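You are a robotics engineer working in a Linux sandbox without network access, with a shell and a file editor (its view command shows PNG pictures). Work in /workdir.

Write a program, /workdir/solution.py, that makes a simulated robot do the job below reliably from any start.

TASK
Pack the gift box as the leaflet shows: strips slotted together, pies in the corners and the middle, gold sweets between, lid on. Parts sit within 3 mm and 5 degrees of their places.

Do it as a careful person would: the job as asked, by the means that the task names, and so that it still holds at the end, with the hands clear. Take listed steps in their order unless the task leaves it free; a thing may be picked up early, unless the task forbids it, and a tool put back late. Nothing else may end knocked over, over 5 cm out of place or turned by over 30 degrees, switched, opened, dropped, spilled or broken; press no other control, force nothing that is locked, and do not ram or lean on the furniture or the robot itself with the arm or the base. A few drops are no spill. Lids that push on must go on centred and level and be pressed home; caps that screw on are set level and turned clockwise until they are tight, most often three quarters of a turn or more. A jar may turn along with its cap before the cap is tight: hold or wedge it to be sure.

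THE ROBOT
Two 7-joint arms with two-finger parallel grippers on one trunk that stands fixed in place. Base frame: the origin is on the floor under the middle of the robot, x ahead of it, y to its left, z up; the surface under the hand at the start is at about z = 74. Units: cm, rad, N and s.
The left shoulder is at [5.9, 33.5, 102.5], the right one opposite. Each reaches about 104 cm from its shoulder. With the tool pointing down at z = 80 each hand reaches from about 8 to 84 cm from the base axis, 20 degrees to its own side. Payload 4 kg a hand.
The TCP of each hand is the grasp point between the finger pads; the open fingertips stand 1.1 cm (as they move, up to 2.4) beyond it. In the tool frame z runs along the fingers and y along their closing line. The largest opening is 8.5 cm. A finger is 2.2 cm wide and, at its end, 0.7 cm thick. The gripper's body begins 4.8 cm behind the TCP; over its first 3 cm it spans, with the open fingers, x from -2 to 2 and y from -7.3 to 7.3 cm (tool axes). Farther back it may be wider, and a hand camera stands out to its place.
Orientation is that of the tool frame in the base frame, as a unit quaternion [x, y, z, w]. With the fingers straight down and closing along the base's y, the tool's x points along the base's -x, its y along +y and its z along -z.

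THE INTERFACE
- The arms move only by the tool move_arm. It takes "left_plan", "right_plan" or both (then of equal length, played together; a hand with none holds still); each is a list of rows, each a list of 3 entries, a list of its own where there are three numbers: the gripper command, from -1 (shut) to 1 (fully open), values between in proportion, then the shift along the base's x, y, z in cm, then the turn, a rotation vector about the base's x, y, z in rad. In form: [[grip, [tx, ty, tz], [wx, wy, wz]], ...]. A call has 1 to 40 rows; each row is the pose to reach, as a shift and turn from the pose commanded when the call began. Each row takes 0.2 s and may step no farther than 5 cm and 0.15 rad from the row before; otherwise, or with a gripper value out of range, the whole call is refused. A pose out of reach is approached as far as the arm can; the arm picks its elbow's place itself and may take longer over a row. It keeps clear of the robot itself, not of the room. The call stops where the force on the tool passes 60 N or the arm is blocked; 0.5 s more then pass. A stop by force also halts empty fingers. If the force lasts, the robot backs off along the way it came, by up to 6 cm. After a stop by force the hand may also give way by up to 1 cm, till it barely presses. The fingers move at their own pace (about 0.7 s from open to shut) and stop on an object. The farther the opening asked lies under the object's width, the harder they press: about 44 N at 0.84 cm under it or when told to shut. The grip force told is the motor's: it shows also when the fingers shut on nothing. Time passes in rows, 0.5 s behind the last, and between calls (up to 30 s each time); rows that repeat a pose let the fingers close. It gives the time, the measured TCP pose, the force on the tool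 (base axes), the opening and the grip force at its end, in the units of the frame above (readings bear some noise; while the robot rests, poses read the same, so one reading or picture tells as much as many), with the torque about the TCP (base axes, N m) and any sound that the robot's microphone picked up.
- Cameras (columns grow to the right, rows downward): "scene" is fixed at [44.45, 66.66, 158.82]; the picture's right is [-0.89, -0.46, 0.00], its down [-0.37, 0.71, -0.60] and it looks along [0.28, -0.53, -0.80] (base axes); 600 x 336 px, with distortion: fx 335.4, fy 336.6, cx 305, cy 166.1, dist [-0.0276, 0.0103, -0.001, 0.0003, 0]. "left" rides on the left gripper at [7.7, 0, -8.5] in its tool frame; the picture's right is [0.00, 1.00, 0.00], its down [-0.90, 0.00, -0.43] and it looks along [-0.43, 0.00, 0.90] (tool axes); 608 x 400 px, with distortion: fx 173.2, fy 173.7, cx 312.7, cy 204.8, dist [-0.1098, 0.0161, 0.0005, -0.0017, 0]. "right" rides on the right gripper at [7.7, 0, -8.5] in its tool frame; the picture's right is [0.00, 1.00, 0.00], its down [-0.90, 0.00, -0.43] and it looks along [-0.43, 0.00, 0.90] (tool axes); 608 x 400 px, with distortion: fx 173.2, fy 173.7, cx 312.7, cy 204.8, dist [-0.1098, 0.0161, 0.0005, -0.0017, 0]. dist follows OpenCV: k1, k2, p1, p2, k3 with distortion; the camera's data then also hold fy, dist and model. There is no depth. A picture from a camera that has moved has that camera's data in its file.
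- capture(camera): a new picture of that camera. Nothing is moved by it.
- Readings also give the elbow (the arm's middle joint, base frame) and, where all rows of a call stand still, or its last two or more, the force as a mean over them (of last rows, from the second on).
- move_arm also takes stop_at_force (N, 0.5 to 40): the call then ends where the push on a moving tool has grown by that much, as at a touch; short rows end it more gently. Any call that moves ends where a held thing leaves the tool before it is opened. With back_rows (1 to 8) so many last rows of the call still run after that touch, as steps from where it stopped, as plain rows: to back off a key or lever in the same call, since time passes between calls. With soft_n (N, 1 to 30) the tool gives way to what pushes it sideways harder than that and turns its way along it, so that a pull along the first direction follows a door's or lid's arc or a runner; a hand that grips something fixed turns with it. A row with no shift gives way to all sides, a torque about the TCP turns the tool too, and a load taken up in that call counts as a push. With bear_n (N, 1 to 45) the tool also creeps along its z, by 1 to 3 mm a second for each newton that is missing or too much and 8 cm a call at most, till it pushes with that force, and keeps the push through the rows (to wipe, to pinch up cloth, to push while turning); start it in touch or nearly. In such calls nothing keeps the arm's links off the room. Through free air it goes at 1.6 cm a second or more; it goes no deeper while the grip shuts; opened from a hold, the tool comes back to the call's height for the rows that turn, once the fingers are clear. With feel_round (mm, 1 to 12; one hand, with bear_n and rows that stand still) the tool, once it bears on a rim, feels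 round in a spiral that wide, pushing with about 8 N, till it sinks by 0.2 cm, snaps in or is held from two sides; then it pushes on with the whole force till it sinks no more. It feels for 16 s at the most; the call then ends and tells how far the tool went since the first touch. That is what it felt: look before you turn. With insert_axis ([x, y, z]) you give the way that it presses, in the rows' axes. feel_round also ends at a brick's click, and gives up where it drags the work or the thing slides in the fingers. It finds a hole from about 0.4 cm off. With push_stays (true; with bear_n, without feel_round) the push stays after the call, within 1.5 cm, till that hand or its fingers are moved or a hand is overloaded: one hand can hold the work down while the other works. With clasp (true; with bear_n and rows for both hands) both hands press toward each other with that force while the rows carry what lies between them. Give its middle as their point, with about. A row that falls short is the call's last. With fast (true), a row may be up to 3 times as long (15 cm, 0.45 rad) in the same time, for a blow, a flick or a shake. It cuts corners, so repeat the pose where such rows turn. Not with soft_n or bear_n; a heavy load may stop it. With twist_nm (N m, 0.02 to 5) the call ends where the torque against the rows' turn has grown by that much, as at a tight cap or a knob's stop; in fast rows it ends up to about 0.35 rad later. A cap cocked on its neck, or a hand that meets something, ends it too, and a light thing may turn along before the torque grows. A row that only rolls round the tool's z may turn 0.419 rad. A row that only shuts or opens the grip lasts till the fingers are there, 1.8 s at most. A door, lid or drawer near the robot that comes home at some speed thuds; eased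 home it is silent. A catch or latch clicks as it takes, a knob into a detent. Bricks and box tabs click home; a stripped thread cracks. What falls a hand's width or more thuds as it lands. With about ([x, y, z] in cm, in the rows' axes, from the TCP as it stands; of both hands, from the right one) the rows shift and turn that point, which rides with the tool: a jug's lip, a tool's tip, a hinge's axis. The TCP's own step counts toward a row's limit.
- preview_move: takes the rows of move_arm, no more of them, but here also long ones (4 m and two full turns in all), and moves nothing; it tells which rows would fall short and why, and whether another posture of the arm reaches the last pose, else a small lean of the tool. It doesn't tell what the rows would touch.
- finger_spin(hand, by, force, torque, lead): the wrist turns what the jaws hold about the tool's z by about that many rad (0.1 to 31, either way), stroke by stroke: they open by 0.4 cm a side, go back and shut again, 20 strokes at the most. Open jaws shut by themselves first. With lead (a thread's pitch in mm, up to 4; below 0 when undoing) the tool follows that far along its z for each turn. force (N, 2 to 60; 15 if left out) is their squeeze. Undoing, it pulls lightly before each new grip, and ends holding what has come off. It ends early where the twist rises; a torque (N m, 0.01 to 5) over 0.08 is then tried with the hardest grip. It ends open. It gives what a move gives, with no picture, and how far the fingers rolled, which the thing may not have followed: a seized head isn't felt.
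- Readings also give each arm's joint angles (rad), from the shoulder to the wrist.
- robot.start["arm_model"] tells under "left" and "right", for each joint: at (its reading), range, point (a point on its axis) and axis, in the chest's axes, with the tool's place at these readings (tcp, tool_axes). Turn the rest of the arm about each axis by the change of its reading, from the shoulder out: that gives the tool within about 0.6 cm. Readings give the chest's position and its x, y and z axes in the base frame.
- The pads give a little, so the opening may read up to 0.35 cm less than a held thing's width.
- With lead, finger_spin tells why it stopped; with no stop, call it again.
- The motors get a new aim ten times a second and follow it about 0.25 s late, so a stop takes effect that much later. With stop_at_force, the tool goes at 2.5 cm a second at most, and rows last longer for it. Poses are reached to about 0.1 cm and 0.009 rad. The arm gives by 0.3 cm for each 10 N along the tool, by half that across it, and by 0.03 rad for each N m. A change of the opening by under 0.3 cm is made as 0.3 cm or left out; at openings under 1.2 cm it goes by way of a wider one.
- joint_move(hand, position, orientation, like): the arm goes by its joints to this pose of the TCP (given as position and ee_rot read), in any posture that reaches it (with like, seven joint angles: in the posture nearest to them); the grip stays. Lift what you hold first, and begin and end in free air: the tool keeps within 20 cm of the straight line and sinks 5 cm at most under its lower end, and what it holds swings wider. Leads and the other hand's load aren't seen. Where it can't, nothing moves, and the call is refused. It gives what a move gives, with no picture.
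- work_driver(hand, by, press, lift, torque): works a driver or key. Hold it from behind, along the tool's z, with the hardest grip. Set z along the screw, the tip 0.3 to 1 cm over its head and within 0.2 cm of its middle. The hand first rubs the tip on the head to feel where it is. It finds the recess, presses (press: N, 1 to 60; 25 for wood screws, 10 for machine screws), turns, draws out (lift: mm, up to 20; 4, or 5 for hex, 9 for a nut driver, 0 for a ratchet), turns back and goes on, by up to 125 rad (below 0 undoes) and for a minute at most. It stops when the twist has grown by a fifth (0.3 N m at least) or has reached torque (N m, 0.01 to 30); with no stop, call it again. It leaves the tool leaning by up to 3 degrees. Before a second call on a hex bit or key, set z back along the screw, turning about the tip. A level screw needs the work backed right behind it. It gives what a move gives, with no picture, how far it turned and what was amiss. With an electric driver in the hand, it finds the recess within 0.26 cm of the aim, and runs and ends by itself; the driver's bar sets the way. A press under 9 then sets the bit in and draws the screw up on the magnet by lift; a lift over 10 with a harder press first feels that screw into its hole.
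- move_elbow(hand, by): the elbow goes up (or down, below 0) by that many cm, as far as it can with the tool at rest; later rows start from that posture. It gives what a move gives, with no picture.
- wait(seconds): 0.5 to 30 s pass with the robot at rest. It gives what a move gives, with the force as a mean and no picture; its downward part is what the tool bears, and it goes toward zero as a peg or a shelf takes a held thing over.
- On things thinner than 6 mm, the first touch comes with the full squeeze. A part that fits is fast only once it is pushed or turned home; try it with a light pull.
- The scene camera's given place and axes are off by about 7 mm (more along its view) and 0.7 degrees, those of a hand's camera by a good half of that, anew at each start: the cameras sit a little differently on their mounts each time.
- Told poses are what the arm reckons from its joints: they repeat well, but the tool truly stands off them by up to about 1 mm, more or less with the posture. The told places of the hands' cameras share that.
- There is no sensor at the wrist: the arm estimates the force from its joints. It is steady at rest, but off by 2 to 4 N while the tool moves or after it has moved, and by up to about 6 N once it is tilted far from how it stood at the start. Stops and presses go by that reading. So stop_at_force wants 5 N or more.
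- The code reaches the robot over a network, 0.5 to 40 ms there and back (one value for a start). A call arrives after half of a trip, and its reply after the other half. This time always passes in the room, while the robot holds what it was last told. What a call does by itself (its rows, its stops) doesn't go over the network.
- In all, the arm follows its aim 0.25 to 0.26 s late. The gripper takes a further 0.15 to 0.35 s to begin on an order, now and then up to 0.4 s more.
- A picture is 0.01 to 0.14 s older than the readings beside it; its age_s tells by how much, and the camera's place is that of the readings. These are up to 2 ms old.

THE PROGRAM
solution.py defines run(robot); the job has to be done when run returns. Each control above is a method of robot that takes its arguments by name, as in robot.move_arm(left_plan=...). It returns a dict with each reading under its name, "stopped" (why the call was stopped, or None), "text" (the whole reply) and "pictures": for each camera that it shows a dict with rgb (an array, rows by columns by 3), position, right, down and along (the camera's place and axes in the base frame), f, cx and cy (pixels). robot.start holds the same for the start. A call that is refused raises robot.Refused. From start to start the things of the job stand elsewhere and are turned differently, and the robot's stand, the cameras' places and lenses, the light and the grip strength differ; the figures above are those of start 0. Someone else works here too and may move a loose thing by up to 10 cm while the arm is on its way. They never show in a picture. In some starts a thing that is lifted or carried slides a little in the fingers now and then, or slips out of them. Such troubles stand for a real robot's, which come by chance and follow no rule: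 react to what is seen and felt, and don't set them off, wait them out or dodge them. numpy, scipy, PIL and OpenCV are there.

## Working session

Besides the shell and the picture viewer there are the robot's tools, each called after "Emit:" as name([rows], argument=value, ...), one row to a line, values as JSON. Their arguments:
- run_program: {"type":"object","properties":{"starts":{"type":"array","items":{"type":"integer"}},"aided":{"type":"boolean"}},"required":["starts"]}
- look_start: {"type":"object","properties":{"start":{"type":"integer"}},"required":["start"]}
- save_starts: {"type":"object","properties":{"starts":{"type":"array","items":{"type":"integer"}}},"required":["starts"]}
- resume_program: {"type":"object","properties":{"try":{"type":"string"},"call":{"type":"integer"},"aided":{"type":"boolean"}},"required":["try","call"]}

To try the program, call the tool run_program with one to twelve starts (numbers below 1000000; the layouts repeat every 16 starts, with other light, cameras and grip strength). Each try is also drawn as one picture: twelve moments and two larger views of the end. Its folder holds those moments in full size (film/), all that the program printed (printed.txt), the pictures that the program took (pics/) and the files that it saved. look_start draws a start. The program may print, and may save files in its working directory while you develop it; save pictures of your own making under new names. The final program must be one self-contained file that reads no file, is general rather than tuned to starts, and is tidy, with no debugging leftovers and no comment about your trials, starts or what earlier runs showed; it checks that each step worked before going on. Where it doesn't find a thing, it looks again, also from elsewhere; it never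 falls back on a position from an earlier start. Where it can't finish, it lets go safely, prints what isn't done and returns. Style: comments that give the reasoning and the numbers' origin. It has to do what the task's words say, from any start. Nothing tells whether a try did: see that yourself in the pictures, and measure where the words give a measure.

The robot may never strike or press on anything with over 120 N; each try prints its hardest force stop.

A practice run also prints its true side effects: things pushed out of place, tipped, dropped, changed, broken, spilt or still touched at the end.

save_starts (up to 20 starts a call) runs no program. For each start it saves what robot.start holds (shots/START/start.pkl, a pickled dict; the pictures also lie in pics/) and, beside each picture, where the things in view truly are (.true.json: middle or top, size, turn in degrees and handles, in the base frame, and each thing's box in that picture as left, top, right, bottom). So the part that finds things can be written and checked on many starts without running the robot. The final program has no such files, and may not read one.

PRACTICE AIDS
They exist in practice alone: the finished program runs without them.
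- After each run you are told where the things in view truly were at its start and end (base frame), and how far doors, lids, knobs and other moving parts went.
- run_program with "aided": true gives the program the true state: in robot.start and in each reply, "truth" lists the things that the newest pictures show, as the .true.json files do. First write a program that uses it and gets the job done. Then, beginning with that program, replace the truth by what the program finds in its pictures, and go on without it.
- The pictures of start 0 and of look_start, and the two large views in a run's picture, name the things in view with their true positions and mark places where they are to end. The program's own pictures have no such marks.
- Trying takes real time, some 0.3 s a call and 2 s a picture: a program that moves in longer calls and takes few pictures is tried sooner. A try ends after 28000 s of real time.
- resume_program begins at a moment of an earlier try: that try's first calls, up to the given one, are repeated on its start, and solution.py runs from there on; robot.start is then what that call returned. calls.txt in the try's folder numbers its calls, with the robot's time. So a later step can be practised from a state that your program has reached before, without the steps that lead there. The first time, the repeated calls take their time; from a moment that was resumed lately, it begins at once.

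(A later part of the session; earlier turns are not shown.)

```bash
cd /workdir && cat src/p6_parts.py
```

```text
    # -- Strips

    def best_turn(self, hand, place, held, turns):
        """Of a symmetric thing's equal turns at place, the one that suits the arm best."""
        options = [place @ flat(0, 0, 0, k * 2 * np.pi / turns) for k in range(turns)]
        return min(options, key=lambda T: hand.awkwardness(T @ inverse(held)))

    def choose_strip(self, slots_up):
        """Look down on the rack and take the nearest strip whose slots point that way."""
        hand, near = self.left, self.rack[:3, 3]
        hand.asked = 8.5
        view = self.best_turn(hand, self.rack, inverse(tool_pose([1.5, 0, 11], 0)), 2) @ tool_pose([1.5, 0, 11], 0)
        hand.travel(hand.drawn_in(view), self.table + CARRY)

        def find(picture, half):
            fits = [(notch_depth(picture, f.T), f.T) for f in self.loose_strips(picture, near, half - 5)]
            wanted = [T for depth, T in fits if (depth > 0.22) == slots_up]
            if wanted:
                self.strips = [T for _, T in fits]
            return wanted

        wanted = self.seek("a strip with its slots " + ("up" if slots_up else "down"), hand, near, find, self.look(hand))
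        return min(wanted, key=lambda T: gap(T, pose(hand.shoulder)))

    def pick_strip(self, slots_up):
        hand = self.left
        strip = self.choose_strip(slots_up)
        for roll in np.array([0, 2, -2, 4, -4, 6, -6]) * DEG:  # a strip at the end of the reach may lean a little
            grip = tool_pose([0, 0, 2.3], 0, 0, roll)  # the tips reach down 1.2 cm, clear of the rack
            strip = self.best_turn(hand, strip, inverse(grip), 2)
            if hand.stretch(raised(strip @ grip, 2.5)) < REACH[1] + 1:
                break
        hand.asked = 2.2
        hand.travel(raised(strip @ grip, 2.5), self.table + 6.5)
        picture = self.look(hand)
        fit = Fit(strip_outline, strip, [picture], reach=0.6)
        if not trusted([fit], 45, 0.5):  # its edges are faint over the dark rack
            raise Trouble("the strip is no longer where it was")
        hand.settle(raised(fit.T @ grip, 2))
        if hand.lower((fit.T @ grip)[2, 3], step=0.4) > 0.3:
            raise Trouble("the fingers met something over the strip")
        hand.grip(0)
        if not 0.12 < hand.opening < 0.5:
            raise Trouble("the fingers missed the strip")
        # The pads square the strip up and centre it between them.
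        hand.source, hand.held = hand.aim, pose((inverse(hand.tool) @ fit.T)[:3, 3] * [1, 0, 1], DOWN)
        hand.move(raised(hand.aim, 1.5), 1)

    def place_strip(self, groove):
        hand = self.left
        held = hand.held
        groove = inverse(self.box) @ self.best_turn(hand, self.box @ groove, held, 2)
        over = BOX_RIM - BOX_FLOOR + 0.6  # the strip's foot this far over its seat clears the rim
        hand.travel(raised(self.box @ groove @ inverse(held), over), self.table + CARRY, 3)
        for _ in range(5):
            picture = self.look(hand)
            fit = Fit(strip_outline, hand.tool @ held, [picture], (1, 0.2, 0, 0, 0, 0.2), 0.8)
            if not (hand.still_holds() and trusted([fit], 20, 0.5)):
                raise Trouble("the strip is not in the fingers as it was")
            held = hand.held = inverse(hand.tool) @ fit.T
            if not self.see_box(hand, picture, [(fit.T, STRIP / 2 + 0.15)]):
                hand.travel(raised(self.box @ groove @ inverse(held), over), self.table + CARRY, 3)
                continue
            seat = self.box @ groove @ inverse(held)
            off = hand.miss(raised(seat, over))
            hand.settle(raised(seat, over))
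            if off[0] > 0.3:
                continue
            if hand.lower(seat[2, 3] - 0.1) < 0.35:
                break
            hand.move(raised(seat, over), 1)
        else:
            raise Trouble("the strip does not go into its grooves")
        hand.release(1.6)
        hand.move(raised(hand.aim, 6), 2)
        self.seated.append(groove)

    def pack_strips(self):
        self.park(self.right)
        z = BOX_FLOOR + STRIP[2] / 2 - BOX_RIM
        for groove in (flat(GROOVE, 0, z, np.pi / 2), flat(-GROOVE, 0, z, np.pi / 2),
                       flat(0, -GROOVE, z), flat(0, GROOVE, z)):
            self.deliver("a strip", self.left, lambda: self.pick_strip(len(self.seated) < 2), lambda: self.place_strip(groove))

    # -- Pies and sweets

    def tip_floor(self, tool, opening):
        """How low over the box's floor the fingertips may go with the hand over that place. A finger
        is 2.2 by 0.7 cm for its last 0.45 cm; above that a link, 1.5 cm wide, makes it 1.35 thick."""
        T, low = inverse(self.box) @ tool, 0.0
        for depth, half, thick in ((0, 1.1, 0.7), (0.55, 0.75, 1.35)):
            u, v = np.meshgrid(np.linspace(-half, half, 12), opening / 2 + np.linspace(0, thick, 8))
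            points = np.c_[u.ravel(), v.ravel(), 0 * u.ravel() + tip_length(opening) - depth]
            xy = np.abs(apply(T, np.vstack([points, points * [1, -1, 1]]))[:, :2])
            if (xy > BOX_HALF - BOX_WALL - 0.1).any():
                low = max(low, BOX_RIM - BOX_FLOOR + 0.1 - depth)
            if (np.abs(xy - GROOVE) < STRIP[1] / 2 + 0.1).any():
                low = max(low, STRIP[2] + 0.1 - depth)
        return low + 1.1 * abs(tool[2, 0])

    def pick_treat(self, kind, offset):
        """Take the nearest treat of that kind, offset along the tool's x."""
        hand = self.right
        tips, width, _ = TREAT_GRIP[kind]
        near = min((T for k, T in self.treats if k == kind), key=lambda T: gap(T, pose(hand.shoulder)), default=self.slate)

        def find(picture, half):
            found = self.loose_treats(picture, near[:3, 3], half - 5)
            if any(k == kind for k, _ in found):
                self.treats = found
                return [T for k, T in found if k == kind]

        treat = min(self.seek("a " + kind, hand, near[:3, 3], find), key=lambda T: gap(T, near))
        others = [T[:3, 3] for _, T in self.treats if T is not treat]

        def cost(T):
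            fingers = apply(T, [[x, y, 0] for x in (-0.7, 0.7) for y in (-3.1, 3.1)])
            room = min((np.linalg.norm((fingers - p)[:, :2], axis=1).min() for p in others), default=9)
            return hand.awkwardness(raised(T, 3.5), 25 * DEG) + 3 * max(0, 3.0 - room) + 2 * abs(T[2, 0])

        options = []
        for twist, pitch in itertools.product(np.arange(0, 200, 10) * DEG, np.arange(0, 28, 3) * DEG):
            T = hand.twisted(treat[:3, 3] + tips * Z, twist, pitch)
            options.append(T @ pose([-offset, 0, -tip_length(width)]))
        grip = min(options, key=cost)
        treat = flat(*treat[:3, 3], hand.split(grip)[0])
        grip = inverse(treat) @ grip
        hand.asked = 4.9
        hand.travel(raised(treat @ grip, 3), self.table + 8)
        fit = Fit(TREAT_OUTLINE[kind], treat, [self.look(hand)], SLIDING, 0.7)
        if not trusted([fit], 20):
            raise Trouble(f"the {kind} is no longer where it was")
        hand.settle(raised(fit.T @ grip, 2.2))
        if hand.lower((fit.T @ grip)[2, 3], force=5, step=0.4) > 0.3:
            raise Trouble(f"the fingers met something beside the {kind}")
        self.pinch(kind)
        hand.held = inverse(hand.tool) @ fit.T
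        hand.held[1, 3] = 0
        self.treats = [(k, T) for k, T in self.treats if gap(T, treat) > 2]
        self.held_treat(kind, self.look(hand))

    def pinch(self, kind):
        """Close on a treat with no more than the 7 N from which soft food keeps a dent. A pie
        gives way and mostly feels far less; one newton holds it."""
        hand = self.right
        _, width, free = TREAT_GRIP[kind]
        for more in (0, 0.04, 0.08, 0.12):
            hand.grip(width - max(7 / self.firmness, 0.17) - more)
            forces = []
            for _ in range(3):  # the fingers may still be on their way at first
                hand.wait()
                forces.append(hand.read("grasp_force"))
            if np.mean(forces) > 0.5:
                hand.source = hand.aim
                return
            hand.release(free + 0.15)
        raise Trouble(f"the fingers missed the {kind}")

    def held_treat(self, kind, picture):
        return Fit(TREAT_OUTLINE[kind], self.right.tool @ self.right.held, [picture], (1, 0.1, 0, 0, 0, 0), 0.7)

    def place_treat(self, cell, place):
        hand, held = self.right, self.right.held
        release = TREAT_GRIP[cell.kind][2]
        over = BOX_RIM - BOX_FLOOR + 0.5
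        hand.travel(raised(self.box @ place @ inverse(held), over), self.table + CARRY, 3)
        for _ in range(4):
            picture = self.look(hand)
            fit = self.held_treat(cell.kind, picture)
            if not hand.still_holds():
                raise Trouble(f"the {cell.kind} is not in the fingers")
            if self.see_box(hand, picture, [block([-2, -2, 0], [2, 2, 2.7], fit.T)]):
                break
            hand.travel(raised(self.box @ place @ inverse(held), over), self.table + CARRY, 3)
        else:
            raise Trouble("the box does not stay in one place")
        seat = self.box @ place @ inverse(held)
        tips = apply(seat, Z * tip_length(release))[2] - self.table - BOX_FLOOR
        goal = raised(seat, max(0.05, self.tip_floor(seat, release) - tips))
        hand.settle(raised(seat, over))
        if hand.lower(goal[2, 3] + 0.5, force=5, step=0.4) > 0.2:
            raise Trouble(f"the {cell.kind} met something over its cell")
        hand.move(goal)
        hand.release(release)
        hand.move(raised(hand.aim, 4), 1.5)
        cell.filled = True
        self.check_treat(cell)

    def check_treat(self, cell):
        """How far the treat stands from the middle of its cell, seen from straight above."""
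        hand = self.right
        point = apply(self.box, cell.middle)
        view = tool_pose([*point[:2], self.table + 9], hand.split(hand.tool)[0]) @ pose(-5 * X)
        hand.asked = 8.5
        hand.move(hand.drawn_in(view))
        picture = self.look(hand)
        self.see_box(hand, picture)
        fit = Fit(TREAT_OUTLINE[cell.kind], self.box @ pose(cell.middle), [picture], SLIDING, 0.9, self.box_blocks())
        return fit

    def fill(self, cell):
        hand = self.right
        # In a corner the hand stands 0.6 cm nearer the box's middle than the pie, to clear the walls.
        inward = pose(-0.6 * X * cell.corner) @ tool_pose(4 * Z, 0)
        base = flat(*cell.middle, cell.yaw)
        turns = 2 if cell.middle[:2].any() else 4
        k = min(range(turns), key=lambda k: hand.awkwardness(self.box @ base @ inward @ flat(0, 0, 0, k * 2 * np.pi / turns)))
        offset = -0.6 * cell.corner * (1, -1)[k % 2]
        self.deliver("a " + cell.kind, hand, lambda: self.pick_treat(cell.kind, offset),
                     lambda: self.place_treat(cell, base @ flat(0, 0, 0, -k * 2 * np.pi / turns)))

    def pack_treats(self):
        self.park(self.left)
        for cell in self.cells:
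            self.fill(cell)

    # -- Lid

    def knob_grip(self):
        """The most upright grip on the knob that is in reach, the camera on top where it leans."""
        hand = self.left
        for pitch in np.arange(0, 76, 2.5) * DEG:
            # The lowest corner of a fingertip stays 0.45 cm over the lid.
            height = 0.45 + tip_length(2 * KNOB_RADIUS) * np.cos(pitch) + 1.1 * np.sin(pitch)
            back = (height - KNOB_HEIGHT / 2) * np.tan(pitch) * 0.5
            point = self.lid[:3, 3] + height * Z - min(back, 0.8) * along(hand.azimuth(self.lid[:3, 3]))
            grip = hand.twisted(point, np.pi, -pitch)
            if hand.stretch(raised(grip, 5)) < REACH[1] + pitch:
                break
        return grip

    def pick_lid(self):
        hand = self.left
        picture = None
        for _ in range(4):
            near = self.lid[:3, 3]
            hand.asked = 6.5
            grip = inverse(self.lid) @ self.knob_grip()
            hand.travel(hand.drawn_in(raised(self.lid @ grip, 4.5)), self.table + CARRY + 2)
            picture = self.look(hand)
            fit = Fit(lid_outline, self.lid, [picture], reach=1.0)
            if trusted([fit], 80):
                self.lid = fit.T
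                break
            fit = self.seek("the lid", hand, near, lambda p, half: trusted(find_lid(p, near, half, near[2]), 90), picture)
            self.lid = at_height(fit.T, near[2])
        else:
            raise Trouble("the lid does not stay in one place")
        hand.settle(raised(self.lid @ grip, 2.5))
        if hand.lower((self.lid @ grip)[2, 3], step=0.4) > 0.3:
            raise Trouble("the fingers met something over the knob")
        hand.grip(0)
        if abs(hand.opening - 2 * KNOB_RADIUS) > 0.4:
            raise Trouble("the fingers missed the knob")
        hand.source, hand.held = hand.aim, inverse(hand.tool) @ self.lid

    def watch_box(self, guess, blocks=()):
        """Where the parked right hand's camera sees the box."""
        picture = self.look(self.right)
        fits = [Fit(box_outline, guess, [picture], reach=0.4, blocks=blocks)]
        if not trusted(fits, 50):
            fits = [Fit(box_outline, at_height(f.T, guess[2, 3]), [picture], reach=0.8, blocks=blocks)
                    for f in find_box(picture, guess[:3, 3], 24, self.table)]
        fit = trusted(fits, 50)
        if not fit:
            raise Trouble("the box is not to be seen")
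        return squared(fit.T, heading(guess[:3, 0]))

    def place_lid(self):
        hand = self.left
        seat = inverse(self.box) @ self.best_turn(hand, raised(self.box, LID_PLATE), hand.held, 4)
        goal = raised(self.box @ seat @ inverse(hand.held), 5)
        hand.move(hand.drawn_in(at_height(hand.aim, goal[2, 3] - 2.5), 73), 2)
        # Straight back first: the leaflet stands beside the lid's way to the box.
        hand.move(pose([min(hand.aim[0, 3], goal[0, 3] + 8), *hand.aim[1:3, 3]], hand.aim[:3, :3]), 3)
        hand.move(goal, 3)
        # The lid hides the box from its own hand's camera; the other one tells how it has moved.
        seen = self.watch_box(self.watched, [block([-9.2, -9.2, -1.2], [9.2, 9.2, 2], hand.tool @ hand.held)])
        if gap(seen, self.watched) > 0.15:
            self.box, self.watched = seen @ inverse(self.watched) @ self.box, seen
        for height in (5, 1.2):
            fit = Fit(lid_outline, hand.tool @ hand.held, [self.look(hand)], FREE, 1.0)
            if not (hand.still_holds() and trusted([fit], 60)):
                raise Trouble("the lid is not in the fingers as it was")
            hand.held = inverse(hand.tool) @ fit.T
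            goal = self.box @ seat @ inverse(hand.held)
            hand.settle(raised(goal, 1.2), 2)
        hand.lower(goal[2, 3] - 0.4, force=8, step=0.2)
        if hand.tool[2, 3] - goal[2, 3] > 0.18:  # the plug, 0.6 cm deep, rides on the rim
            hand.send([(np.zeros(3), np.zeros(3))] * 2, bear_n=6, feel_round=3, insert_axis=[0, 0, -1])
            hand.aim = hand.tool
        hand.release(5.5)
        hand.move(raised(hand.aim, 5), 2)
        views = [self.look(hand), self.look_at(hand, self.box[:3, 3], 14, 120 * DEG)]
        fit = Fit(lid_outline, self.box @ seat, views, FREE, 1.0)
        self.lid = flat(*fit.T[:3, 3], heading(fit.T[:3, 0]))
        # Riding on one wall, the lid would stand 0.3 cm high in the middle and lean by 2 degrees.
        if not trusted([fit]) or fit.step[2] > 0.2 or np.hypot(*fit.step[3:5]) > 1 * DEG:
            raise Trouble("the lid does not sit in the box")

    def close_box(self):
        self.park(self.right)
        picture = self.look_at(self.left, self.box[:3, 3], 11, 120 * DEG)
        self.see_box(self.left, picture)
        for cell in self.cells:
            Fit(TREAT_OUTLINE[cell.kind], self.box @ pose(cell.middle), [picture], SLIDING, 0.9, self.box_blocks())
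        self.watched = self.watch_box(self.box)
        self.deliver("the lid", self.left, self.pick_lid, self.place_lid)

    # -- The whole

    def back_off(self, hand):
        """Straight up to a safe height, with the load if it is still there."""
        if not hand.still_holds():
            hand.release(min(max(hand.asked, hand.opening + 0.4), 8.5))
        if hand.tool[2, 3] < self.table + CARRY:
            hand.move(hand.drawn_in(at_height(hand.aim, self.table + CARRY), 73), 2)

    def deliver(self, what, hand, pick, place, tries=6):
        """Pick and place; after a trouble, go on with what is in the hand or look for it again."""
        for _ in range(tries):
            try:
                if not hand.holding:
                    pick()
                return place()
            except Trouble as trouble:
                print(f"{what}: {trouble}")
                self.back_off(hand)
        raise Trouble(f"gave up on {what}")

    def let_go(self):
        """Put back whatever is held, and lift both hands clear."""
        for hand in self.hands:
            if hand.still_holds():
                hand.travel(raised(hand.source, 3), self.table + CARRY, 3)
                hand.lower(hand.source[2, 3], force=5)
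                hand.release(min(hand.opening + 0.8, 8.5))
            self.back_off(hand)

    def do(self):
        self.survey()
        self.fetch_box()
        self.touch_floor()
        for hand in (self.right, self.left):
            self.calibrate(hand)
        self.pack_strips()
        self.fetch_box()
        self.pack_treats()
        self.close_box()
        for hand in self.hands:
            self.park(hand)


def run(robot):
    job = Job(robot)
    try:
        job.do()
    except (Trouble, robot.Refused) as trouble:
        print("not done:", trouble)
        job.let_go()
```

```bash
cd /workdir && for f in dev/dbg.py dev/mk.sh dev/ed.py dev/rp.py dev/state.py dev/L.sh dev/tr.py dev/e10.py dev/slides.py; do echo "=== $f"; cat $f; done; ls runs | tail -20; nproc
```

```text
=== dev/dbg.py


# ---------------- development logging (not part of the final program) ----------------
import pickle as _pk, traceback as _tb, time as _tm
_LOG=[]; _REC=[]
def _f(v): return np.array2string(np.asarray(v,float),precision=2,suppress_small=True,separator=',',max_line_width=400).replace(' ','')
def _log(*a): _LOG.append(' '.join(str(x) for x in a))
class _Rob:
    def __init__(s,r): s.r=r; s.start=r.start; s.Refused=r.Refused; s.truth={}; s.n=0; s.rec('start',{},r.start)
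    def rec(s,name,kw,out):
        o={k:v for k,v in out.items() if k!='pictures'}
        o['pictures']={c:dict(p,rgb=cv2.imencode('.png',np.asarray(p['rgb']))[1]) for c,p in out.get('pictures',{}).items()}
        _REC.append((name,kw,o)); s.last_truth=out.get('truth') or []
    def __getattr__(s,name):
        def call(**kw):
            out=getattr(s.r,name)(**kw); s.n+=1; s.rec(name,kw,out)
            if name=='move_arm':
                h='left' if 'left_plan' in kw else 'right'; rows=kw[h+'_plan']
                _log('   #%d t%.0f'%(s.n,out['time']),h[0],len(rows),_f(rows[-1][1]),'->',_f(out[h+'_position']),'w%.2f/%.2f'%((rows[-1][0]+1)*4.25,out[h+'_grip_width']),'g%.1f'%out[h+'_grasp_force'],'F',_f(out[h+'_wrist_force']),'j7 %.2f'%out[h+'_joint angles'][6],'e',np.round(out[h+'_elbow']).astype(int).tolist(),out['stopped'] or '',*[f'{k}={out[k]}' for k in out if 'sound' in k or 'heard' in k])
            elif name=='capture': _log('   #%d'%s.n,'capture',kw['camera'])
            else: _log('   #%d'%s.n,name)
            return out
        return call
_fit0=Fit.__init__
def _fit(self,outline,guess,pictures,*a,**k):
    _fit0(self,outline,guess,pictures,*a,**k)
    import sys
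    who=sys._getframe(1).f_code.co_name
    if who.startswith('find_') or who.startswith('<') or who=='loose_treats' or not hasattr(self,'step'): return
    nm={box_outline:'wooden',lid_outline:'lid',strip_outline:'card',TREAT_OUTLINE['pie']:'pie',TREAT_OUTLINE['sweet']:'sweet'}.get(outline,'?')
    ts=[t for t in _R.last_truth if nm in t['name']]; e=''
    if ts:
        t=min(ts,key=lambda t:np.linalg.norm(np.array(t['centre'][:2])-self.T[:2,3]))
        e='TRUE-est %s tilt %s'%(_f(np.array(t['centre'])-self.T[:3,3]-[0,0,{'wooden':-2.1,'lid':.5,'card':0,'pie':1.35,'sweet':1.3}[nm]]),t.get('tilt'))
    _log('  FIT',who,nm,'n%d s%.2f'%(self.count,self.share),_f(self.T[:3,3]),'step',_f(self.step*[1,1,1,57,57,57,1]),e,('mount '+_f(k['mount']*[1,1,1,57,57,57])) if 'mount' in k else '')
Fit.__init__=_fit
def _wrap(name):
    f=getattr(Job,name)
    def g(self,*a,**k):
        _log('>>',name,'#%d'%_R.n); return f(self,*a,**k)
    setattr(Job,name,g)
for _n in [n for n in vars(Job) if n.split('_')[0] in('pick','place','check','calibrate','fetch','touch','survey','seek','let','mend','rescue','relay','centre')]: _wrap(_n)
_LOOKS={}; _look0=Job.look
def _look(self,hand=None):
    import copy
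    p=_look0(self,hand)
    if hand and hand.holding and _R.last_truth:
        t=min(_R.last_truth,key=lambda t:np.linalg.norm(np.array(t.get('centre',[0,0,0]))-hand.tool[:3,3]))
        _log('  INHAND',t['name'],_f(apply(inverse(hand.tool),t['centre'])),'tilt',t.get('tilt'),'turn',t.get('yaw'))
    _LOOKS[_R.n]=copy.deepcopy(dict(cam=p.camera,mount=p.mount,blocks=p.blocks,box=self.box,lid=self.lid,seated=self.seated,table=self.table,tool=hand and hand.tool,opening=hand and hand.opening,yellow=getattr(self,'yellow',None)))
    return p
Job.look=_look
_run=run; _print=print
def print(*a): _log('PRINT',*a); _print('#%d'%_R.n,*a)
def run(robot):
    global _R
    _R=_Rob(robot); t0=_tm.time()
    try: _run(_R)
    except Exception: _log(_tb.format_exc()); _print(_tb.format_exc()[-900:])
    _print('calls',_R.n,'real %.0f'%(_tm.time()-t0))
    if type(robot).__name__!='Replay':
        open('log.txt','w').write('\n'.join(_LOG)+'\n'); _pk.dump(_REC,open('rec.pkl','wb')); _pk.dump(_LOOKS,open('looks.pkl','wb'))
=== dev/mk.sh
#!/bin/bash
cd /workdir; cat src/p*.py > /tmp/final.py; cat /tmp/final.py dev/dbg.py $@ > solution.py; python3 -m py_compile solution.py && python3 -m pyflakes /tmp/final.py 2>/dev/null
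=== dev/ed.py
def sub(f,a,b,n=1):
    f='/workdir/src/'+[g for g in __import__('os').listdir('/workdir/src') if g.startswith(f)][0] if len(f)==2 else f
    s=open(f).read(); assert a in s,(f,a); open(f,'w').write(s.replace(a,b) if n==0 else s.replace(a,b,n))
def cut(f,a,b,new):
    "replace from a up to (not including) b"
    f='/workdir/src/'+[g for g in __import__('os').listdir('/workdir/src') if g.startswith(f)][0] if len(f)==2 else f
    s=open(f).read(); i=s.index(a); j=s.index(b,i) if b else len(s); open(f,'w').write(s[:i]+new+s[j:])
=== dev/rp.py
# offline: replay a run with its own solution.py, collect pictures with the job's state
import sys,pickle,os,copy
exec(open('/workdir/dev/lib.py').read())
class Replay:
    class Refused(Exception): pass
    def __init__(s,run):
        s.rec=pickle.load(open(f'/workdir/runs/{run}/rec.pkl','rb')); s.i=0; s.start=s.dec(s.rec[0][2])
    def dec(s,o):
        o=dict(o); o['pictures']={c:dict(p,rgb=cv2.imdecode(p['rgb'],1)) for c,p in o['pictures'].items()}; return o
    def __getattr__(s,name):
        def call(**kw):
            s.i+=1
            if s.i>=len(s.rec): raise SystemExit
            n,k,o=s.rec[s.i]; assert n==name,(s.i,n,name); return s.dec(o)
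        return call
def shots(run):
    """dict call -> Picture with .st (job state)"""
    f=f'/workdir/runs/{run}/looks.pkl'
    rec=pickle.load(open(f'/workdir/runs/{run}/rec.pkl','rb'))
    if not os.path.exists(f):
        ns={'__name__':'x'}; exec(open(f'/workdir/runs/{run}/solution.py').read(),ns); L={}; R=Replay(run); l0=ns['Job'].look
        def look(self,hand=None):
            p=l0(self,hand)
            L[R.i]=copy.deepcopy(dict(cam=p.camera,mount=p.mount,blocks=p.blocks,box=self.box,lid=self.lid,seated=self.seated,table=self.table,tool=hand and hand.tool,opening=hand and hand.opening,yellow=getattr(self,'yellow',None)))
            return p
        ns['Job'].look=look; ns['_print']=lambda *a:None
        try: ns['run'](R)
        except SystemExit: pass
        pickle.dump(L,open(f,'wb'))
    L=pickle.load(open(f,'rb')); out={}
    for i,st in L.items():
        d=rec[i][2]['pictures'][st['cam']]; p=Picture(dict(d,rgb=cv2.imdecode(d['rgb'],1)),st['mount'],st['blocks']); p.st=st; p.camera=st['cam']; p.truth=rec[i][2].get('truth') or []; p.i=i; out[i]=p
    return out
=== dev/state.py
# usage: state.py run call -> /tmp/state.py, which defines _restore(robot) giving the Job as it was after that call
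import sys,zlib,base64
exec(open('/workdir/dev/rp.py').read())
run,call=sys.argv[1],int(sys.argv[2]); cache=f'/workdir/runs/{run}/state{call}.py'
if not os.path.exists(cache):
    ns={'__name__':'x'}; exec(open(f'/workdir/runs/{run}/solution.py').read(),ns); R=Replay(run); R.rec=R.rec[:call+1]; J=[]
    i0=ns['Job'].__init__
    def init(self,r): J.append(self); i0(self,r)
    ns['Job'].__init__=init; ns['_print']=lambda *a:None
    try: ns['run'](R)
    except SystemExit: pass
    j=J[0]; skip=('robot','reading','left','right','hands','ground','cells')
    st=dict(job={k:v for k,v in vars(j).items() if k not in skip and not k.startswith('_')},ground={k:v for k,v in vars(j.ground).items() if k!='points'},filled=[c.filled for c in j.cells],
            hands=[{k:v for k,v in vars(h).items() if k!='job' and not callable(v)} for h in j.hands])
    open(cache,'w').write('_ST=%r\n'%base64.b64encode(zlib.compress(pickle.dumps(st))))
open('/tmp/state.py','w').write(open(cache).read()+'''
def _restore(robot):
    import zlib,base64
    st=_pk.loads(zlib.decompress(base64.b64decode(_ST))); j=Job(robot); vars(j).update(st['job'])
    j.ground=Ground.__new__(Ground); vars(j.ground).update(st['ground']); a=np.arange(-65,65+1e-6,.5); j.ground.points=np.stack(np.meshgrid(a+65,a,indexing='ij'),-1)
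    for c,f in zip(j.cells,st['filled']): c.filled=f
    for h,d in zip(j.hands,st['hands']): vars(h).update(d); h.aim=h.tool
    return j
''')
=== dev/L.sh
#!/bin/bash
# usage: L.sh run from to [grep]
cat /workdir/runs/$1/log.txt | sed 's/ e \[[^]]*\]//; s/the force on the tool changed.*/FORCE/; s/(right hand)//; s/(left hand)//; s/; the commanded.*//; s/ j7 [-0-9.]*//; s/the held thing left the tool/LEFT/; s/stopped in row/@/; s/,0\.,0\.,0\.,/,,/; s/TRUE-est/E/' | cut -c1-${W:-150} | awk -v a=$2 -v b=$3 '{ if (match($0,/^ +#[0-9]+/)) n=substr($1,2)+0; if (n>=a && n<=b) print }' | grep -v -E '>> seek|capture$|capture (left|right)|wait$' | grep -E "${4:-.}"
=== dev/tr.py
# usage: tr.py run name from to : truth of things called name in that range of calls (only changes)
import sys,pickle
rec=pickle.load(open(f'/workdir/runs/{sys.argv[1]}/rec.pkl','rb')); last={}
for i,(n,k,o) in enumerate(rec):
    if i>int(sys.argv[4]): break
    new=[]
    for t in o.get('truth') or []:
        if sys.argv[2] in t['name']:
            key=(t['name'],tuple(t['centre']),t['yaw'],t['tilt'])
            if not any(a[0]==key[0] and max(abs(x-y) for x,y in zip(a[1],key[1]))<.15 and abs(a[3]-key[3])<2 for a in last): new.append(key)
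            last[key]=1
    if new and i>=int(sys.argv[3]): print(i,n,[(a[0].split()[-1],)+a[1:] for a in new])
=== dev/e10.py

def _exp(robot):
    job=_restore(robot); h=job.right
    def off(cell):
        return job.check_treat(cell).step[:2].copy()
    for k,press,d in ((3,.15,None),(2,.25,None),(4,.35,(.4,0)),(4,.25,None),(4,.1,(0,.4)),(4,.25,None),(8,.05,(0,.4)),(8,.15,None),(7,.25,(.4,0)),(7,.15,None),(7,.1,(0,.4)),(7,.1,None)):
        cell=job.cells[k]
        if gap(h.tool,job.box@pose(cell.middle))>5.5 or 1:
            h.asked=8.5; h.travel(h.twisted(apply(job.box,cell.middle)+8*Z,150*DEG),job.table+9)
        a=off(cell); d=-a if d is None else np.array(d)
        top=apply(job.box,cell.middle+np.r_[a,{'pie':2.7,'sweet':2.6}[cell.kind]])
        T=tool_pose(top+Z*(tip_length(0)-press),heading(job.box[:3,0])+np.pi*(h.awkwardness(tool_pose(top,heading(job.box[:3,0])))>1))
        h.asked=0; h.move(raised(T,3)); h.settle(raised(T,.8)); f0=np.array(h.read('wrist_force')); h.move(T,.3); f1=np.array(h.read('wrist_force')); p0=h.tool[:3,3]
        h.move(pose(job.box[:3,:3]@np.r_[d,0])@T,.1); moved=(h.tool[:3,3]-p0)@job.box[:3,:3]
        h.move(raised(h.aim,3),1)
        b=off(cell)
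        print(cell.kind,press,'F',_f(f1-f0),'z',round(p0[2]-T[2,3],2),'asked',_f(d),'hand',_f(moved[:2]),'moved',_f(b-a),'now',_f(b))
_run=_exp
=== dev/slides.py
import sys,pickle,glob,numpy as np
from scipy.spatial.transform import Rotation as R
for run in sys.argv[1:]:
    rec=pickle.load(open(f'{run}/rec.pkl','rb')); ev=[]; n=0
    for h in ('left','right'):
        cur=None
        for i,(nm,k,o) in enumerate(rec):
            if nm!='move_arm' or h+'_plan' not in k: continue
            p=np.array(o[h+'_position']); M=R.from_quat(o[h+'_ee_rot']).as_matrix(); ask=(k[h+'_plan'][-1][0]+1)*4.25
            T=[t for t in o.get('truth') or [] if 'centre' in t and any(w in t['name'] for w in('card','pie','sweet','lid'))]
            if cur and (ask>cur['ask']+.1): cur=None
            if not T: continue
            t=min(T,key=lambda t:np.linalg.norm(t['centre']-p-2*M[:,2])); q=(t['centre']-p)@M
            if cur is None:
                if ask<3.79 and ask not in(2.2,1.6) and abs(ask-2.2)>.01 and abs(ask-1.6)>.01 and np.linalg.norm(q-[0,0,2])<1.6 and len(k[h+'_plan'])==1: cur=dict(ask=ask,q=q,t=o['time'],name=t['name'].split()[-1],tilt=t['tilt'],p=p,gone=False); n+=1
            elif not cur['gone']:
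                if o['stopped'] and 'left the' in o['stopped']:
                    ev.append('%s#%d LEFT +%.1fs w%.2f g%.1f at %s'%(cur['name'],i,o['time']-cur['t'],o[h+'_grip_width'],o[h+'_grasp_force'],np.round(p-cur['p'],0))); 
                    if o[h+'_grasp_force']<.3 or o[h+'_grip_width']<.1: cur['gone']=True
                elif cur['name'] in t['name'] and np.linalg.norm(q-cur['q'])<3 and (np.linalg.norm(q-cur['q'])>.22 or abs(t['tilt']-cur['tilt'])>1):
                    ev.append('%s#%d slide +%.1fs %s tilt %d'%(cur['name'],i,o['time']-cur['t'],np.round(q-cur['q'],2),t['tilt'])); cur['q']=q; cur['tilt']=t['tilt']
    print(run[5:],n,'carries:'); [print('    ',e) for e in ev]
015_start3
015_start5
016_start3
017_start3
018_start3
019_start3
020_start3
021_start3
022_start5
023_start5
023_start7
024_start17
024_start18
024_start20
024_start22
024_start24
024_start25
024_start26
024_start28
025_start26
2
```

```bash
cd /workdir && cat dev/pinch.py; python3 dev/pinch.py runs/023* runs/024* | cut -c1-220 | head -90
```

```text
import sys,pickle,numpy as np
for run in sys.argv[1:]:
    rec=pickle.load(open(f'{run}/rec.pkl','rb')); out=[]
    for i,(nm,k,o) in enumerate(rec[:-3]):
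        if nm=='move_arm' and 'right_plan' in k and rec[i+1][0]=='wait' and rec[i+3][0]=='wait':
            ask=(k['right_plan'][-1][0]+1)*4.25
            if 3.5<ask<3.85: out.append('%.2f:%s'%(ask,'/'.join('%.1f'%rec[j][2]['right_grasp_force'] for j in range(i,i+4)))+'@%.2f'%rec[i+3][2]['right_grip_width'])
    print(run[5:],' '.join(out))
023_start5 3.70:17.2/0.3/0.6/0.0@3.75 3.66:1.3/1.0/1.3/0.8@3.73 3.70:2.6/1.8/1.5/1.8@3.59 3.70:1.6/1.0/1.5/1.4@3.67 3.70:0.9/0.5/0.6/0.7@3.75 3.70:16.3/0.2/0.6/0.1@3.73 3.66:0.3/1.1/0.9/0.8@3.67
023_start7 3.73:0.7/0.3/0.1/0.6@3.76 3.69:1.3/1.3/0.9/1.3@3.72 3.73:0.6/0.9/0.4/0.9@3.76 3.73:1.1/0.7/0.4/0.9@3.76 3.73:1.6/0.6/0.9/0.8@3.76 3.73:1.3/1.0/1.1/1.1@3.76
024_start17 3.75:9.2/2.7/2.1/1.9@3.52 3.75:1.0/1.0/0.6/0.7@3.76 3.75:2.1/1.1/2.1/1.3@3.63 3.75:0.6/0.3/0.9/1.5@3.76 3.75:0.9/0.8/0.6/0.9@3.76
024_start18 3.74:0.7/0.2/0.8/0.4@3.75 3.70:18.4/0.1/0.6/0.8@3.75 3.66:0.2/0.3/0.5/0.3@3.67 3.62:20.2/0.1/0.4/1.0@3.67 3.74:0.1/0.1/0.1/0.0@3.73 3.70:0.0/0.1/0.2/0.1@3.73 3.66:0.3/0.9/0.9/0.2@3.65 3.74:0.7/0.2/0.7/1.0@3.7
024_start20 3.76:1.1/0.9/0.9/0.7@3.77 3.76:0.7/1.2/1.2/1.1@3.77 3.76:0.4/0.7/0.1/0.8@3.80 3.76:1.5/0.3/0.8/0.2@3.77 3.72:8.0/2.6/2.9/2.8@3.51 3.76:0.7/0.6/0.2/0.0@3.85 3.72:0.8/1.3/0.8/0.9@3.77
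024_start22 
024_start24 
024_start25 3.68:1.0/1.2/1.7/1.9@3.64 3.68:0.1/0.5/0.2/0.6@3.75 3.64:7.7/3.1/0.7/0.6@3.67 3.68:0.0/1.3/0.9/0.6@3.67 3.68:0.2/0.9/0.3/0.9@3.67
024_start26 3.67:2.1/1.3/1.3/0.7@3.64 3.67:1.7/1.3/1.5/1.2@3.68 3.67:2.1/0.9/0.7/0.7@3.64 3.67:1.3/1.1/0.3/0.0@3.68 3.63:1.8/1.5/1.4/1.3@3.64 3.67:1.5/1.1/1.0/1.0@3.68
024_start28 3.76:0.9/0.4/0.3/0.7@3.75 3.72:0.6/0.4/0.6/1.0@3.75 3.76:0.4/0.6/0.6/0.5@3.84 3.76:0.7/0.9/0.8/0.7@3.75 3.76:0.7/0.9/0.8/0.6@3.75 3.76:9.1/1.7/0.9/0.8@3.81
```

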